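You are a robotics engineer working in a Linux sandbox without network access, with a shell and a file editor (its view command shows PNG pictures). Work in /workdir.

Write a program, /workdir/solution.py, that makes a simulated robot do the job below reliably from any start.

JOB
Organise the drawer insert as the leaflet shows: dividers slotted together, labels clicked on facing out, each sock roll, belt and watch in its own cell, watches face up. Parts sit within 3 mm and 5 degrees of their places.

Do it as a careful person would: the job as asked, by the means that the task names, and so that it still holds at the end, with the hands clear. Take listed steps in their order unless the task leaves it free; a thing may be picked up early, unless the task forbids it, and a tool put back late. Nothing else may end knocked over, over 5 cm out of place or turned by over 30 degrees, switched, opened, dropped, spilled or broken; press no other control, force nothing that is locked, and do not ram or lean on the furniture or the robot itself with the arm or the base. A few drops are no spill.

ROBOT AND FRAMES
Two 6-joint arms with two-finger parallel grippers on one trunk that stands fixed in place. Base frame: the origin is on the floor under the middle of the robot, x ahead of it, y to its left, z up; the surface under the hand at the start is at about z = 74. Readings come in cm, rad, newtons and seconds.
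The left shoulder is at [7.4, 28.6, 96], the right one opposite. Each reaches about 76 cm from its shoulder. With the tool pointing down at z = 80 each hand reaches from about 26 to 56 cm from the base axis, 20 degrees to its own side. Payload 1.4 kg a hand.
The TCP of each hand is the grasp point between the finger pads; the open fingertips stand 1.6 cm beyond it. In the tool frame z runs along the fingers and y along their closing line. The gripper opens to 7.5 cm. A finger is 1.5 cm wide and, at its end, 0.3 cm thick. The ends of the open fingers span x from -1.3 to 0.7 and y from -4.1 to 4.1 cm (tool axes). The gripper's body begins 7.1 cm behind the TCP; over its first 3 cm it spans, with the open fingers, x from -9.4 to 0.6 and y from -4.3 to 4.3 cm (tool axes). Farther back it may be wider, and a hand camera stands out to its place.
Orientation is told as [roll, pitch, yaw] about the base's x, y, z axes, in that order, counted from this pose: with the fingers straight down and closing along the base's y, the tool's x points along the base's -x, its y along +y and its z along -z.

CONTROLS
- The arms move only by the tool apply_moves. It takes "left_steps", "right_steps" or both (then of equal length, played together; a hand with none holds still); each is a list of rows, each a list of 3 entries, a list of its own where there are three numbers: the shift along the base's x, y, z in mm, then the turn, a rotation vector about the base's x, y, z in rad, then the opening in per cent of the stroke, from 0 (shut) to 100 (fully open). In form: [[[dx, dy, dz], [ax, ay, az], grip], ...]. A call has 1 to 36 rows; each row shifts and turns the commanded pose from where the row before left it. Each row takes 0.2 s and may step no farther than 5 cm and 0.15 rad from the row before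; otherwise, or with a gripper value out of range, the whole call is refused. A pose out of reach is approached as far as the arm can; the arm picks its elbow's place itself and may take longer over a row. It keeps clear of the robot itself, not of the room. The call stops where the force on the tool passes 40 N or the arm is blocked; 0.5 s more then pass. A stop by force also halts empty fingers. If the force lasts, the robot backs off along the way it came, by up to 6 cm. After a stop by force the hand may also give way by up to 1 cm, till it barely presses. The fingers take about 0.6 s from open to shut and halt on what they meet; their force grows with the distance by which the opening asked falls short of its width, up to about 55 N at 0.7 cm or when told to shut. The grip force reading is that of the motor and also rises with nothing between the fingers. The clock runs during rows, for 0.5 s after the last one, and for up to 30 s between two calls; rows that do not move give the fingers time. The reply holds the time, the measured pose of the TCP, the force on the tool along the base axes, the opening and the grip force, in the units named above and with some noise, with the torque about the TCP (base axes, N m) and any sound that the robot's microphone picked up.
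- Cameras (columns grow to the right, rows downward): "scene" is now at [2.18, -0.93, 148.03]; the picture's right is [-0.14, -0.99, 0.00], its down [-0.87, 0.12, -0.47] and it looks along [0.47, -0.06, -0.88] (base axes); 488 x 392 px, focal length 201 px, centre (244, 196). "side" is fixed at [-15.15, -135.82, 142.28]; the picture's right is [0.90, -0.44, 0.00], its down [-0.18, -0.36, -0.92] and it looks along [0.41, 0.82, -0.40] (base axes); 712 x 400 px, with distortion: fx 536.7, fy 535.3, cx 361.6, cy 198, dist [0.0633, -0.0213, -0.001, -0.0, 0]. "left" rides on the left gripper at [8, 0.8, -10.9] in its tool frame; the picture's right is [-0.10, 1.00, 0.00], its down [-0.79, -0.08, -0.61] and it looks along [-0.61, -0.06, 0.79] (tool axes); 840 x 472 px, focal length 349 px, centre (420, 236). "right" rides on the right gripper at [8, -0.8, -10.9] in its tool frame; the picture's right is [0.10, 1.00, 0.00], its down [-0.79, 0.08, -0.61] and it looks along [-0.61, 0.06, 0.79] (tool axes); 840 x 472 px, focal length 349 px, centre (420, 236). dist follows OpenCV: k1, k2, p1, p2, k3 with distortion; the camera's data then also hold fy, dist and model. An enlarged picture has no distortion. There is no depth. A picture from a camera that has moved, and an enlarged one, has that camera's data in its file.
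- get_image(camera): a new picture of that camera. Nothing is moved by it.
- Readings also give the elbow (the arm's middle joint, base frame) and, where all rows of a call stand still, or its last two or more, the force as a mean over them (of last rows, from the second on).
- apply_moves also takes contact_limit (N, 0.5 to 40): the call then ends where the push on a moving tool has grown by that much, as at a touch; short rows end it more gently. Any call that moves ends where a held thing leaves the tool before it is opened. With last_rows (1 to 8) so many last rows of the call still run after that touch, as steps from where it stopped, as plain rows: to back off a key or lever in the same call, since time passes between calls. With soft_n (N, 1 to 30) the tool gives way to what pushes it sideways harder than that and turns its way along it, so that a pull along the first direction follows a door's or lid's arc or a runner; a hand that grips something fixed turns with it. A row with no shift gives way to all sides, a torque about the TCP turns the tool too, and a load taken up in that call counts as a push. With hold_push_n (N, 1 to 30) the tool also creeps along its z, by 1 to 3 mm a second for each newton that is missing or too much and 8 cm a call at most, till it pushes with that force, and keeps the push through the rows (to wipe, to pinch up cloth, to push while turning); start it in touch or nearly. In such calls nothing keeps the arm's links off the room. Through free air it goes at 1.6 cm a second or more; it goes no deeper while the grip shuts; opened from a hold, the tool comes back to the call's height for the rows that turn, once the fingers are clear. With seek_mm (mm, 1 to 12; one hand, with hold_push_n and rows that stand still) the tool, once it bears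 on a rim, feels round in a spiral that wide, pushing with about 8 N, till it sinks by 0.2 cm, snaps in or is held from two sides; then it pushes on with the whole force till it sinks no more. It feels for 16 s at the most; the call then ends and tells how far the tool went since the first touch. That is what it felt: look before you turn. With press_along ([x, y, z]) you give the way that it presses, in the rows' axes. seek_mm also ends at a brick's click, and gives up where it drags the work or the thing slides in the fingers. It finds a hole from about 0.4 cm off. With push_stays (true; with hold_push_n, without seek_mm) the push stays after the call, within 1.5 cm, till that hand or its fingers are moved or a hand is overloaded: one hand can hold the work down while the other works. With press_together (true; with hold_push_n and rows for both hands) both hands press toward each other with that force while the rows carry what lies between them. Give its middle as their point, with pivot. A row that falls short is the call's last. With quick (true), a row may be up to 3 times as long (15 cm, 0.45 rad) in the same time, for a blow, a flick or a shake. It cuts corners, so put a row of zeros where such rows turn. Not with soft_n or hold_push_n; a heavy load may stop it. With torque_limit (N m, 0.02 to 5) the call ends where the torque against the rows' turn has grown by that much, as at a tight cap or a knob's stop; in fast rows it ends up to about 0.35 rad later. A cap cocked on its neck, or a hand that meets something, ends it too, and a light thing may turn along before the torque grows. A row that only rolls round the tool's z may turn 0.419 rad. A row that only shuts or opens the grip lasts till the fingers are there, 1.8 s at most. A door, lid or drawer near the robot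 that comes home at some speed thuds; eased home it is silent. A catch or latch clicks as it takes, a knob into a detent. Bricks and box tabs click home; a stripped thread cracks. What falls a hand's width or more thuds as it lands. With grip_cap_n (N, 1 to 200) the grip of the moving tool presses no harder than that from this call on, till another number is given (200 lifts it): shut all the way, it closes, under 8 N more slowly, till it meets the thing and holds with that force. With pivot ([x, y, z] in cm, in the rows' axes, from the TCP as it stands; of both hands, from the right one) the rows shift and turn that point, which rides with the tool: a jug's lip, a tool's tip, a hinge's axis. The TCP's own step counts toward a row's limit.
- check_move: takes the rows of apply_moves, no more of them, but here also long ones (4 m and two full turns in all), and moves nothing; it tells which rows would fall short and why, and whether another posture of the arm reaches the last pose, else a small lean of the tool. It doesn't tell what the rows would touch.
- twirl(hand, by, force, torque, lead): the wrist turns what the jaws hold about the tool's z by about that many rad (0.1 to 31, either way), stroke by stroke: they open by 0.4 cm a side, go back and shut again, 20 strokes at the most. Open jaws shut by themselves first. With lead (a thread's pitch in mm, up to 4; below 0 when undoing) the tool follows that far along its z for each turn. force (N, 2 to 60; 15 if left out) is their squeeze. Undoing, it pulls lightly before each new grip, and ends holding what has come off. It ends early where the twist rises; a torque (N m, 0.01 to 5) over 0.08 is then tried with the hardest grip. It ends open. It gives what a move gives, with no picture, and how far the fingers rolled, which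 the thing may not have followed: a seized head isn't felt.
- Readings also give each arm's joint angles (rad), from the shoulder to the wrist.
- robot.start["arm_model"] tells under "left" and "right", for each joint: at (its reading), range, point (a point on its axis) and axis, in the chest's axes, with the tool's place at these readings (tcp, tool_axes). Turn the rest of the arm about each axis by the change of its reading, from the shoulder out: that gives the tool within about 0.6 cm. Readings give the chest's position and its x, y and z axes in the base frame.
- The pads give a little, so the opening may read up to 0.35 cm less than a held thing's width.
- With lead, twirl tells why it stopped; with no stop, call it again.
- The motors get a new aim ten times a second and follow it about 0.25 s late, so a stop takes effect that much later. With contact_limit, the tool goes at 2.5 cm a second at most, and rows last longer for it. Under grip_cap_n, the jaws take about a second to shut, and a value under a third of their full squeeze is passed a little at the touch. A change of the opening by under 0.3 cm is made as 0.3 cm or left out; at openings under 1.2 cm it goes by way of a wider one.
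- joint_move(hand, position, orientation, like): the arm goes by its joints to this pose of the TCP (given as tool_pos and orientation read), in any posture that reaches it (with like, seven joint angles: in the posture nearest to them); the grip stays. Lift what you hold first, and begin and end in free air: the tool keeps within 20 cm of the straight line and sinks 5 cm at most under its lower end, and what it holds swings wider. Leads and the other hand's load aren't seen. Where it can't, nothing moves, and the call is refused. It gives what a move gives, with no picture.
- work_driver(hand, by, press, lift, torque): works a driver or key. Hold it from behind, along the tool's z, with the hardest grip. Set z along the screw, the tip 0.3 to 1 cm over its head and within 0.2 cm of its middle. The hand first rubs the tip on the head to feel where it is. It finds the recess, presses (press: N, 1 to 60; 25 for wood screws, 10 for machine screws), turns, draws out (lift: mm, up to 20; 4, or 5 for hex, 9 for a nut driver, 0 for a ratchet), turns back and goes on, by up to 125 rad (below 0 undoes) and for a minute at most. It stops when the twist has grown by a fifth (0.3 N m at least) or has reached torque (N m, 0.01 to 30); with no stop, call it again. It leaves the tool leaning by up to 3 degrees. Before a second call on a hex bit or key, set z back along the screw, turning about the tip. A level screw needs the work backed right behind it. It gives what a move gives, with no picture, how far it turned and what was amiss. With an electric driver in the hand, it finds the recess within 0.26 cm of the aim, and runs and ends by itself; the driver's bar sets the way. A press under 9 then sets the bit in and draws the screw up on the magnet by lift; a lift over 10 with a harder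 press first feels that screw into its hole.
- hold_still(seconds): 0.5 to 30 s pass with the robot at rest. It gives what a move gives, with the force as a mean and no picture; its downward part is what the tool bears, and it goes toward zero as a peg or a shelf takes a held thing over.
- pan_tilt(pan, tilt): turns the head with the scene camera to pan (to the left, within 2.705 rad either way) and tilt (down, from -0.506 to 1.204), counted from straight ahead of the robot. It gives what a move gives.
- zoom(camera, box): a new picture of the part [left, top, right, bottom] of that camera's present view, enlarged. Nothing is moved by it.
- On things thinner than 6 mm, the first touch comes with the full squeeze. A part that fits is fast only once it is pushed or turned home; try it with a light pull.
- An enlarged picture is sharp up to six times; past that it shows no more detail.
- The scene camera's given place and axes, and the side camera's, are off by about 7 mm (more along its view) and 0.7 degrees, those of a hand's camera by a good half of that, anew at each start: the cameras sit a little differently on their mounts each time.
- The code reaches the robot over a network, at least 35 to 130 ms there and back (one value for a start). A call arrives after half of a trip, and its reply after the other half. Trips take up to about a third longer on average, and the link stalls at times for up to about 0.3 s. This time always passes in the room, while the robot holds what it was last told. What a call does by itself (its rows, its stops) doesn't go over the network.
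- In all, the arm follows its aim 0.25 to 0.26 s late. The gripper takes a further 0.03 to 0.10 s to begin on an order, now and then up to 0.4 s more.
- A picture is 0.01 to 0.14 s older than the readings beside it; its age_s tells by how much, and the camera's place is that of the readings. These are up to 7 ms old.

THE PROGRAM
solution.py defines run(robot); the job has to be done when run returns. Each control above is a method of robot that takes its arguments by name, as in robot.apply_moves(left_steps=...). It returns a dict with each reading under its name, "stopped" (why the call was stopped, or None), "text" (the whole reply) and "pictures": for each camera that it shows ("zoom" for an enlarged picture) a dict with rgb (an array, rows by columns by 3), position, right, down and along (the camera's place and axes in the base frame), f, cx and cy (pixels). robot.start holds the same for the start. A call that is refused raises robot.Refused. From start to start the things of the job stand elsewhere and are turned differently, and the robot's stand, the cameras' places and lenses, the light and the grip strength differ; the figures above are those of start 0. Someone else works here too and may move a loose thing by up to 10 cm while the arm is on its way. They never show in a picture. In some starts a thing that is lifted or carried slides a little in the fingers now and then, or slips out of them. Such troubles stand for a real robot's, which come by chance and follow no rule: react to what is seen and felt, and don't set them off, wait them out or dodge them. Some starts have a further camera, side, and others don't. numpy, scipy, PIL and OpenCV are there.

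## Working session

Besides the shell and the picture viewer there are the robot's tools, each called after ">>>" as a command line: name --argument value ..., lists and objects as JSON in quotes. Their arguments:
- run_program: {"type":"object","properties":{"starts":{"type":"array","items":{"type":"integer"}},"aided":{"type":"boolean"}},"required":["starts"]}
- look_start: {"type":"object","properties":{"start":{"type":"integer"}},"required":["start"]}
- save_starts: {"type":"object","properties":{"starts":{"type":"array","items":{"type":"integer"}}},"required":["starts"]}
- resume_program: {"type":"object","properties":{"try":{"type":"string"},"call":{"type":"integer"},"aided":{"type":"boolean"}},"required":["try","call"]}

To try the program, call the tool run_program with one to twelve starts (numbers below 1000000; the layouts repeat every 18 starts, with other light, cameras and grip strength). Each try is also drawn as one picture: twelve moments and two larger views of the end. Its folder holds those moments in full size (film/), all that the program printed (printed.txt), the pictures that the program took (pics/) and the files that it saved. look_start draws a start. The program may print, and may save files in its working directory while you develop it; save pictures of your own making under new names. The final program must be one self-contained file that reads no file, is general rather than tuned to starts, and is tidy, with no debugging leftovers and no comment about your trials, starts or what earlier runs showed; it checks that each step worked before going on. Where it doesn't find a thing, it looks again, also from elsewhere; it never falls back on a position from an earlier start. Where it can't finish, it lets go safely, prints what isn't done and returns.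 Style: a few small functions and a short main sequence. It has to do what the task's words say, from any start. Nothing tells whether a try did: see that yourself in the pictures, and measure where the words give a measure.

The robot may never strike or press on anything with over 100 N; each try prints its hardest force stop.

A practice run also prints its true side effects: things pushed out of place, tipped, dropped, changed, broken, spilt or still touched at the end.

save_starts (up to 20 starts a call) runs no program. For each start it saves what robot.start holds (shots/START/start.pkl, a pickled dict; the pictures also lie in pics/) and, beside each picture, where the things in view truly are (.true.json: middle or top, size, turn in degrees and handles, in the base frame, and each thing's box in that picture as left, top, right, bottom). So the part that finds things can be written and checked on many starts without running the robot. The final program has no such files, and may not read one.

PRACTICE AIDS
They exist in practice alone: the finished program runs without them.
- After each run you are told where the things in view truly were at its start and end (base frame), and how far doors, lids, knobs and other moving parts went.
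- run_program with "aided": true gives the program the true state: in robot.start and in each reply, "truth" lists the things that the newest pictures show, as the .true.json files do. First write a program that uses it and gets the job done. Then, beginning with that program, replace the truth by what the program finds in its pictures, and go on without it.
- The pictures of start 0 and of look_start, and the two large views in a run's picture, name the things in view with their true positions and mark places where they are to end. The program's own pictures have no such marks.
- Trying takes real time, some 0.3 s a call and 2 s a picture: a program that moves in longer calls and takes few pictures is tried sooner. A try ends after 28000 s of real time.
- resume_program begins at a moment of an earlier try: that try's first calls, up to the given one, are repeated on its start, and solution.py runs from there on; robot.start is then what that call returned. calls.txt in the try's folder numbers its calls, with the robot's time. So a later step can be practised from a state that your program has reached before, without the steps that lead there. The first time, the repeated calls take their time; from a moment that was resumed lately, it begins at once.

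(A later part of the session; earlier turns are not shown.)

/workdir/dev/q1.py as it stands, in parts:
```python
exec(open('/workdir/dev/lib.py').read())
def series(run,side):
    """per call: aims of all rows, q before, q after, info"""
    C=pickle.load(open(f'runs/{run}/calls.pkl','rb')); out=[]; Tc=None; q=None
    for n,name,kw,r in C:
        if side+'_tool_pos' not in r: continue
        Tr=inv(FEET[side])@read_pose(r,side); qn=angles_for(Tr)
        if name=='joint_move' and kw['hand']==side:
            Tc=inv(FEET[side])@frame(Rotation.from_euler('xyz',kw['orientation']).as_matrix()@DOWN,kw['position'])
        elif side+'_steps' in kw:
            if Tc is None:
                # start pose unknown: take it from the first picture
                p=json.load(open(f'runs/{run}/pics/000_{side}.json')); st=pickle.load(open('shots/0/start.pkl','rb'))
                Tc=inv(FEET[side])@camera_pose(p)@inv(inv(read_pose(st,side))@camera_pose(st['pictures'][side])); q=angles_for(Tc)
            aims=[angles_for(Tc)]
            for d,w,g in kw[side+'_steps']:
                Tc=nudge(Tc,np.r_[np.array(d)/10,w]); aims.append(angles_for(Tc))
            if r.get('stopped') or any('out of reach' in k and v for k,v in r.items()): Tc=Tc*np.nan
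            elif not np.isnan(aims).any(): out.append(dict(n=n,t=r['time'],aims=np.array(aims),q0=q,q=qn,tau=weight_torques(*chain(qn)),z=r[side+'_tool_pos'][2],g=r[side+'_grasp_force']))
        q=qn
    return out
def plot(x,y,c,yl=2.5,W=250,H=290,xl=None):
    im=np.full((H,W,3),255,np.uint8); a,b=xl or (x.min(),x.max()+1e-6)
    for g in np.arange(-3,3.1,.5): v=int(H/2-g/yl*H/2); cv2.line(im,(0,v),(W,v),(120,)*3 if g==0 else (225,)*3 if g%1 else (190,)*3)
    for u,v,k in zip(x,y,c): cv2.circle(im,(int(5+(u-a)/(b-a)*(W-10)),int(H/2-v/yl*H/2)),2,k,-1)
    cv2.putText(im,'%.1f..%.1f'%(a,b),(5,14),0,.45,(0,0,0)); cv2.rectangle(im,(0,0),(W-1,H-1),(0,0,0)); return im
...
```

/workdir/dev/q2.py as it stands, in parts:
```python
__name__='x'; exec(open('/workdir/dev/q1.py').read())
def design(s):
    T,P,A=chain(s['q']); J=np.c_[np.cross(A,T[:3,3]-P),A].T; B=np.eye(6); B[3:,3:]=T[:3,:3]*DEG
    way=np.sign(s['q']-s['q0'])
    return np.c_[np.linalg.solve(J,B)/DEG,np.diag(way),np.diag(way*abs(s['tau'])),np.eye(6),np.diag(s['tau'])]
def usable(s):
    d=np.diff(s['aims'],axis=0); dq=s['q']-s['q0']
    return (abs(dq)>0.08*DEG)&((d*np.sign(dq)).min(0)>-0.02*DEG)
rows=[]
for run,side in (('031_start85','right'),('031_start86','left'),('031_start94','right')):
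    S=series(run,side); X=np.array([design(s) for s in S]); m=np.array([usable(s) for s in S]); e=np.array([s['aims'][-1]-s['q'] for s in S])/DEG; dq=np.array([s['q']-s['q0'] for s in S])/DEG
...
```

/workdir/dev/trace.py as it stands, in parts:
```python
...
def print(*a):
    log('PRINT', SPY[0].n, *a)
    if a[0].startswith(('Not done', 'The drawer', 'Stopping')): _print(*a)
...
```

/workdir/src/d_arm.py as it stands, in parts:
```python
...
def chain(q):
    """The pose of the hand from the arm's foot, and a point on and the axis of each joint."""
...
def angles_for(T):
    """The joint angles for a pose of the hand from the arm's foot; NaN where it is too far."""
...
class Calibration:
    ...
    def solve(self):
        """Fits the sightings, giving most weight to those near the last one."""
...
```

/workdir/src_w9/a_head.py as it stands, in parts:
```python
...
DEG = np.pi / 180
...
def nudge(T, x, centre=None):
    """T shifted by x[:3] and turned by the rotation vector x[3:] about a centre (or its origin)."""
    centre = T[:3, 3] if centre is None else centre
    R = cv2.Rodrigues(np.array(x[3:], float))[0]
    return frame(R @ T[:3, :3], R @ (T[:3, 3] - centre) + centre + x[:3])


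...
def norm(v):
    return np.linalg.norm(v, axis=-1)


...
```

View /workdir/dev/t.png

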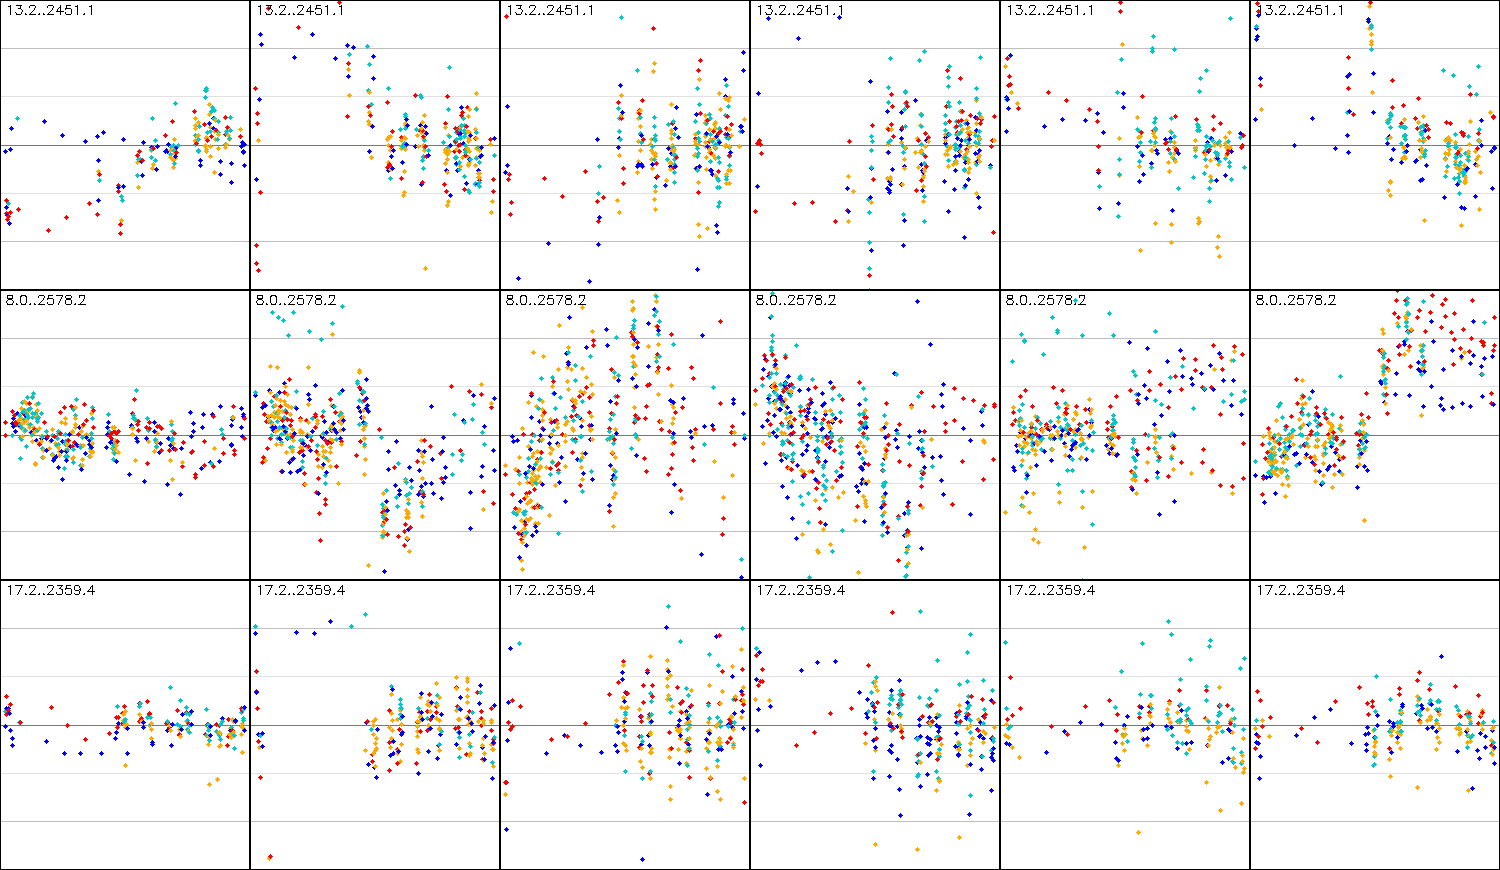

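```bash
cd /workdir; cat > dev/q3.py <<'E'
__name__='x'; exec(open('/workdir/dev/q1.py').read()); exec(open('/workdir/dev/q2.py').read().split('rows=[]')[0].split('\n',1)[1])
src=open('/workdir/dev/q1.py').read(); src=src[src.index('def series'):src.index('def plot')]
def test(tag,expr,post=''):
    exec(src.replace('np.r_[np.array(d)/10,w]); ',expr+'); '+post),globals())
    for run,side in (('031_start94','right'),('031_start92','right')):
        S=series(run,side); X=np.array([design(s) for s in S]); m=np.array([usable(s) for s in S]); e=np.array([s['aims'][-1]-s['q'] for s in S])/DEG
        sig=np.r_[[1]*6,[1]*6,[.1]*6,[.3]*6,[.1]*6]; w=np.ones(m.sum())
        for _ in range(8):
            p=np.linalg.solve((X[m].T*w)@X[m]+np.diag(.01/sig**2),X[m].T@(w*e[m])); r=e[m]-X[m]@p; w=1/(1+(r/.15)**2)
        R=e-X@p; print(tag,np.array([1.48*np.median(abs(R[m[:,j],j])) for j in range(6)]),end=' ')
    print()
test('none','np.r_[np.array(d)/10,w]')
test('mm','np.r_[np.round(d)/10,w]')
test('.1mm','np.r_[np.round(d,1)/10,w]')
test('mrad','np.r_[np.array(d)/10,np.round(w,3)]')
S=series('031_start94','right')
exec(src,globals()); S=series('031_start94','right')
for s in S[60:100]: print(s['n'],len(s['aims'])-1,'da',(s['aims'][-1]-s['aims'][0])/DEG,'dq',(s['q']-s['q0'])/DEG,'e',(s['aims'][-1]-s['q'])/DEG)
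E
timeout 300 python dev/q3.py | sed -E 's/ +/ /g'
```

```text
none [0.12 0.29 0.33 0.31 0.22 0.19] none [0.14 0.26 0.38 0.55 0.18 0.21] 
mm [0.84 3.1 3.29 1.68 0.23 0.71] mm [1.13 6.17 5.96 1.47 0.22 0.97] 
.1mm [0.09 0.23 0.28 0.32 0.23 0.2 ] .1mm [0.12 0.2 0.29 0.34 0.19 0.2 ] 
mrad [0.14 0.34 0.5 0.39 0.33 0.27] mrad [0.2 0.37 0.51 0.65 0.42 0.62] 
571 36 da [-108.18 -38.49 25.8 19.91 -16.25 -45.16] dq [-107.61 -39.48 25.72 19.32 -15.56 -44.77] e [-0.45 -0.68 0.3 0.69 -0.43 -0.07]
572 7 da [-5.62 -1.98 1.29 0.99 -0.79 -2.24] dq [-5.9 -2.24 1.43 0.88 -0.55 -2.12] e [-0.17 -0.42 0.16 0.8 -0.68 -0.19]
613 1 da [0. 0. 0. 0. 0. 0.] dq [-0.06 0.06 -0.07 0.3 0.1 0.06] e [-0.08 -0.46 0.19 0.51 -0.77 -0.16]
614 36 da [ 63.98 5.73 35.16 -25.63 39.33 100.64] dq [ 63.63 5.33 34.99 -24.49 38.06 100.11] e [ 0.27 -0.06 0.37 -0.63 0.49 0.37]
615 2 da [ 0.11 0. -0. 0. 0. 0.18] dq [ 0.22 -0.04 0.03 -0.08 0.01 -0.01] e [ 0.16 -0.02 0.34 -0.55 0.48 0.55]
617 9 da [ 4.28 7.47 3.34 -11.85 2.96 -5.16] dq [ 4.35 6.88 3.34 -11.64 2.83 -4.59] e [ 0.09 0.58 0.34 -0.76 0.61 -0.01]
618 5 da [-0.52 2.62 0.92 -3.51 0.05 0.93] dq [-0.31 2.93 0.49 -2.98 0.28 0.67] e [-0.12 0.27 0.77 -1.29 0.38 0.25]
619 4 da [-0.3 2.08 0.62 -2.71 -0.97 -0.71] dq [-0.03 1.92 0.83 -2.98 -0.23 -0.35] e [-0.39 0.43 0.56 -1.03 -0.36 -0.11]
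620 1 da [0. 0. 0. 0. 0. 0.] dq [-0.08 0.21 0.29 -0.54 -0.05 -0.33] e [-0.31 0.22 0.26 -0.48 -0.31 0.21]
621 11 da [ 0. -11.22 -5.43 15.73 0. -0. ] dq [-0.21 -9.97 -4.95 14.93 -0.15 0.14] e [-0.09 -1.03 -0.21 0.32 -0.16 0.07]
622 31 da [ 53.85 46.61 -78.33 -8.53 -14.44 -63.26] dq [ 53.51 44.56 -78.29 -7.78 -14.28 -62.82] e [ 0.24 1.01 -0.25 -0.42 -0.32 -0.37]
626 5 da [ 0.18 0.02 4.04 -3.05 0.8 -0.09] dq [ 0.21 0.45 3.25 -2.69 0.16 -0.32] e [ 0.21 0.59 0.54 -0.78 0.32 -0.14]
627 8 da [-0. 1.96 2.58 -4.57 0. 0.79] dq [ 0.03 1.82 2.54 -4.31 0.04 0.18] e [ 0.18 0.72 0.58 -1.04 0.28 0.47]
628 6 da [-0. 1.73 1.35 -3.09 0. 0. ] dq [-0.01 1.52 1.69 -3.17 0.05 0.03] e [ 0.19 0.93 0.24 -0.97 0.23 0.44]
629 2 da [ 0. -0. -0.8 0. -0. -0.79] dq [ 0.03 0.45 -0.34 -0.16 -0.02 -0.23] e [ 0.16 0.48 -0.22 -0.81 0.25 -0.12]
630 2 da [-0. -1.43 0. -0.04 0. 0.85] dq [-0.01 -0.09 0.05 -0.4 0.01 0.07] e [ 0.17 -0.86 -0.28 -0.45 0.24 0.66]
631 3 da [ 0. 1.87 1.04 -0.64 0. 0.01] dq [ 0.03 0.34 0.72 -0.6 -0.01 0.11] e [ 0.14 0.67 0.04 -0.49 0.25 0.56]
632 2 da [-0. -0. -0.77 0.98 0. -0. ] dq [-0.01 -0.05 0.04 -0.13 0.03 -0.04] e [ 0.15 0.71 -0.77 0.62 0.23 0.6 ]
633 2 da [-0. 0.06 -0.18 0.09 -0. 0. ] dq [ 0.01 0.05 -0.29 0.29 -0.12 0.01] e [ 0.14 0.71 -0.66 0.42 0.35 0.59]
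634 3 da [0. 0. 0. 0. 0. 0.] dq [-0.01 0.16 -0.38 0.08 0.1 -0.05] e [ 0.15 0.56 -0.28 0.34 0.24 0.64]
635 11 da [ 0. -5.98 -5.42 9.9 -0. 0. ] dq [-0. -4.52 -4.23 8.8 0.05 0.12] e [ 0.16 -0.9 -1.47 1.45 0.19 0.52]
636 36 da [-110.04 -46.41 37.78 33.63 -25.02 -30.02] dq [-109.74 -46.58 35.97 34.38 -24.18 -29.37] e [-0.14 -0.74 0.35 0.7 -0.66 -0.13]
637 10 da [-11.57 -4.85 3.77 3.58 -2.52 -3.06] dq [-11.55 -5.03 3.91 3.87 -2.63 -3. ] e [-0.16 -0.55 0.21 0.41 -0.55 -0.19]
645 1 da [0. 0. 0. 0. 0. 0.] dq [0. 0. 0. 0. 0. 0.] e [-0.16 -0.55 0.21 0.41 -0.55 -0.19]
646 34 da [ 76.89 33.69 -13.64 -14.76 -26.36 -87.8 ] dq [ 76.49 32.73 -13.38 -13.36 -26.38 -87.88] e [ 0.25 0.41 -0.05 -0.99 -0.54 -0.11]
648 9 da [ -2.03 2.73 7.6 -11.51 -2.12 2.62] dq [ -1.51 2.59 6.88 -11.5 -2.22 1.92] e [-0.28 0.55 0.67 -1. -0.44 0.6 ]
649 5 da [ 0. 1.33 1.22 -2.64 0.95 0. ] dq [-0.06 1.36 1.28 -2.8 0.25 0.11] e [-0.22 0.51 0.62 -0.84 0.27 0.49]
650 4 da [-0. 1.19 0.68 -1.87 0. -0.75] dq [ 0.02 0.84 0.95 -2.07 -0.02 -0.3 ] e [-0.24 0.86 0.35 -0.63 0.29 0.04]
651 2 da [ 0. -0. 0. -0. -0. 0.7] dq [-0.04 0.32 0.01 -0. 0.04 0.1 ] e [-0.19 0.54 0.34 -0.63 0.25 0.65]
652 1 da [0. 0. 0. 0. 0. 0.] dq [ 0.01 -0.07 0.14 -0.2 0.02 0.05] e [-0.2 0.61 0.2 -0.43 0.23 0.59]
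653 11 da [-0. -6.94 -6.36 11.91 -0. 0. ] dq [ 0.03 -5.28 -5.45 10.85 -0.02 -0.03] e [-0.24 -1.05 -0.72 0.63 0.25 0.63]
654 36 da [ 52.9 13.75 -31.22 -5.58 41.89 108.39] dq [ 52.37 12.1 -31.6 -4.33 41.66 108.15] e [ 0.3 0.6 -0.34 -0.62 0.48 0.87]
655 7 da [ 2.72 3.23 -1.54 -0.25 2.13 5.64] dq [ 2.73 3.33 -1.92 -0.39 2.07 5.58] e [ 0.29 0.51 0.05 -0.47 0.53 0.93]
659 5 da [ 0.21 0.67 3.41 -2.71 0.08 0.08] dq [ 0.33 0.53 3.43 -2.86 0.17 0.42] e [ 0.18 0.65 0.03 -0.33 0.44 0.59]
660 8 da [ 0. 1.59 3.28 -4.78 -0. -0.78] dq [ 0.02 1.9 2.69 -3.67 0.05 -0.09] e [ 0.15 0.34 0.63 -1.44 0.39 -0.1 ]
661 2 da [-0.5 -1.44 -0. 0. -0. 0. ] dq [-0.24 -0.09 0.19 -0.88 -0.04 -0.1 ] e [-0.1 -1.01 0.44 -0.55 0.42 0.01]
662 6 da [-0.19 2.85 1.98 -3.37 0. 0.78] dq [-0.05 1.61 1.21 -2.21 -0.04 0.23] e [-0.24 0.23 1.21 -1.71 0.47 0.56]
663 2 da [-0.1 -1.44 -0.01 0. -0. -0.82] dq [-0.17 -0.1 0.99 -1.3 0.11 -0.08] e [-0.17 -1.11 0.22 -0.4 0.35 -0.18]
664 2 da [-0. -0.05 -1.04 1.08 0. 0. ] dq [ 0.01 0. -0.22 0.3 0.03 -0.1 ] e [-0.19 -1.16 -0.59 0.38 0.32 -0.08]
665 2 da [ 0. -0.08 -0.06 -1.1 -0.93 0. ] dq [ 0.03 -0.09 -0.57 -0.21 -0.39 -0.12] e [-0.21 -1.15 -0.09 -0.51 -0.22 0.04]
```

```bash
cd /workdir && cat > dev/q4.py <<'E'
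__name__='x'; exec(open('/workdir/dev/q1.py').read()); exec(open('/workdir/dev/q2.py').read().split('rows=[]')[0].split('\n',1)[1])
def load(run,side):
    S=series(run,side); C={c[0]:c for c in pickle.load(open(f'runs/{run}/calls.pkl','rb'))}
    for s in S: s['rows']=np.array([np.r_[np.array(d)/10,w] for d,w,g in C[s['n']][2][side+'_steps']])
    return dict(S=S,X=np.array([design(s) for s in S]),m=np.array([usable(s) for s in S]),q=np.array([s['q'] for s in S]),T0=chain(S[0]['aims'][0])[0])
D=[load('031_start94','right'),load('031_start92','right')]
def resid(d,A):
    e=(A-d['q'])/DEG; X,m=d['X'],d['m']&~np.isnan(e); sig=np.r_[[1]*6,[1]*6,[.1]*6,[.3]*6,[.1]*6]; w=np.ones(m.sum())
    for _ in range(8):
        p=np.linalg.solve((X[m].T*w)@X[m]+np.diag(.01/sig**2),X[m].T@(w*e[m])); r=e[m]-X[m]@p; w=1/(1+(r/.15)**2)
    R=e-X@p; return R,np.array([1.48*np.median(abs(R[m[:,j],j])) for j in range(6)]),p
def sim(d,rp=2,rr=9,tp=0,tr=0,sub=1,unit=1):
    T=E=d['T0']; A=[]
    for s in d['S']:
        for x in s['rows']:
            x=np.r_[x[:3].round(rp),(x[3:]/unit).round(rr)*unit]
            for _ in range(sub):
                T=nudge(T,x/sub)
                if norm(T[:3,3]-E[:3,3])>=tp or np.arccos(min(1,(np.sum(T[:3,:3]*E[:3,:3])-1)/2))>=tr: E=T
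        A.append(angles_for(E))
    return np.array(A)
def test(**k): print(k,*[resid(d,sim(d,**k))[1] for d in D],flush=True)
if len(sys.argv)<2:
    test(); test(rr=4); test(rr=5); test(rr=1,unit=DEG); test(rr=2,unit=DEG)
    for tp,tr in ((0.05,.005),(.1,.01),(.2,.01),(.2,.02),(.3,.02),(.3,.05)): test(tp=tp,tr=tr); test(tp=tp,tr=tr,sub=2)
E
timeout 500 python dev/q4.py
```

```text
{} [0.1  0.23 0.29 0.3  0.23 0.2 ] [0.12 0.2  0.29 0.34 0.19 0.2 ]
{'rr': 4} [0.1  0.26 0.28 0.32 0.22 0.19] [0.12 0.21 0.29 0.35 0.19 0.19]
{'rr': 5} [0.1  0.23 0.29 0.3  0.23 0.2 ] [0.12 0.2  0.29 0.34 0.19 0.2 ]
{'rr': 1, 'unit': 0.017453292519943295} [0.15 0.39 0.51 0.48 0.43 0.47] [0.21 0.33 0.47 0.55 0.4  0.42]
{'rr': 2, 'unit': 0.017453292519943295} [0.1  0.22 0.26 0.27 0.21 0.15] [0.11 0.19 0.27 0.31 0.17 0.2 ]
{'tp': 0.05, 'tr': 0.005} [0.1  0.23 0.29 0.3  0.23 0.2 ] [0.12 0.2  0.29 0.34 0.19 0.2 ]
{'tp': 0.05, 'tr': 0.005, 'sub': 2} [0.1  0.23 0.29 0.3  0.23 0.2 ] [0.12 0.2  0.29 0.34 0.19 0.2 ]
{'tp': 0.1, 'tr': 0.01} [0.1  0.23 0.29 0.29 0.22 0.18] [0.12 0.21 0.28 0.32 0.19 0.19]
{'tp': 0.1, 'tr': 0.01, 'sub': 2} [0.1  0.23 0.29 0.29 0.22 0.18] [0.12 0.2  0.28 0.32 0.19 0.18]
{'tp': 0.2, 'tr': 0.01} [0.11 0.22 0.27 0.29 0.2  0.17] [0.12 0.2  0.26 0.34 0.18 0.17]
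{'tp': 0.2, 'tr': 0.01, 'sub': 2} [0.11 0.23 0.28 0.29 0.2  0.17] [0.12 0.2  0.26 0.34 0.18 0.18]
{'tp': 0.2, 'tr': 0.02} [0.11 0.23 0.28 0.29 0.21 0.18] [0.13 0.2  0.26 0.35 0.2  0.21]
{'tp': 0.2, 'tr': 0.02, 'sub': 2} [0.11 0.23 0.29 0.28 0.21 0.18] [0.12 0.2  0.26 0.35 0.19 0.21]
{'tp': 0.3, 'tr': 0.02} [0.11 0.23 0.28 0.28 0.2  0.2 ] [0.13 0.19 0.28 0.37 0.2  0.21]
{'tp': 0.3, 'tr': 0.02, 'sub': 2} [0.1  0.22 0.29 0.28 0.22 0.19] [0.13 0.19 0.28 0.38 0.19 0.21]
{'tp': 0.3, 'tr': 0.05} [0.13 0.23 0.28 0.28 0.22 0.2 ] [0.17 0.2  0.28 0.38 0.21 0.22]
{'tp': 0.3, 'tr': 0.05, 'sub': 2} [0.12 0.23 0.29 0.28 0.22 0.2 ] [0.17 0.19 0.29 0.38 0.21 0.22]
```

```bash
cd /workdir && cat > dev/q5.py <<'E'
import sys; sys.argv.append('x'); exec(open('/workdir/dev/q4.py').read())
rows=[]
for d in D:
    A=sim(d,rr=2,unit=DEG); R,mad,p=resid(d,A); S=d['S']; m=d['m']
    print(p.reshape(5,6))
    V=np.array([np.vstack([np.zeros((6,6)),np.diff(s['aims'],axis=0)])[::-1][:6] for s in S])/DEG
    for j in range(6):
        k=m[:,j]; X=V[k,:,j]; c=np.linalg.lstsq(X,R[k,j].clip(-1,1),rcond=None)[0]; print(j,c,mad[j].round(2),(1.48*np.median(abs(R[k,j]-X@c))).round(2))
    k=m[:,1:4].all(1); print(np.corrcoef(R[k][:,1:4].clip(-1,1).T))
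    dq=np.array([s['q']-s['q0'] for s in S])/DEG
    rows.append(np.hstack([plot(np.arcsinh(dq[m[:,j],j]),R[m[:,j],j],col(dq[m[:,j],j]),1.5,H=220) for j in range(6)]))
    t=np.array([s['t'] for s in S]); t=np.arange(len(S))*1.
    rows.append(np.hstack([plot(t[m[:,j]],R[m[:,j],j],col(dq[m[:,j],j]),1.5,H=220) for j in range(6)]))
cv2.imwrite('dev/t.png',np.vstack(rows))
E
timeout 500 python dev/q5.py
```

```text
[[ 0.01  0.03  0.03  0.1  -0.01 -0.11]
 [ 0.19  0.19  0.68  0.52  0.42  0.32]
 [ 0.    0.05 -0.07  0.06  0.04  0.01]
 [ 0.01  0.06  0.01 -0.04  0.    0.1 ]
 [ 0.   -0.02 -0.02 -0.06 -0.18  0.  ]]
0 [ 0.11 -0.02 -0.18  0.05  0.11 -0.03] 0.1 0.09
1 [-0.19 -0.03 -0.01  0.08  0.16 -0.09] 0.22 0.19
2 [-0.17 -0.01  0.34 -0.22  0.12 -0.04] 0.26 0.23
3 [ 0.17 -0.12  0.18  0.04  0.11 -0.1 ] 0.27 0.23
4 [-0.11 -0.06 -0.09  0.39  0.07 -0.07] 0.21 0.17
5 [ 0.08 -0.03 -0.07 -0.04 -0.06  0.18] 0.15 0.15
[[ 1.   -0.39  0.06]
 [-0.39  1.   -0.52]
 [ 0.06 -0.52  1.  ]]
[[ 0.    0.02 -0.04  0.09  0.09 -0.31]
 [ 0.17  0.37  0.29  0.48  0.39  0.27]
 [ 0.    0.04  0.01 -0.12  0.04  0.  ]
 [-0.01  0.1   0.16  0.05 -0.03 -0.12]
 [ 0.   -0.03 -0.05 -0.25 -0.32  0.  ]]
0 [ 0.02  0.01 -0.11  0.08  0.03  0.  ] 0.11 0.11
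1 [-0.11  0.01  0.08  0.02 -0.04 -0.01] 0.19 0.18
2 [ 0.14 -0.05  0.01 -0.09  0.17 -0.04] 0.27 0.26
3 [ 0.14 -0.05  0.13 -0.06  0.22 -0.12] 0.31 0.32
4 [ 0.26 -0.04 -0.01  0.05 -0.14  0.15] 0.17 0.15
5 [ 0.07 -0.06 -0.03  0.07 -0.02  0.07] 0.2 0.17
[[ 1.   -0.34  0.25]
 [-0.34  1.   -0.75]
 [ 0.25 -0.75  1.  ]]
```

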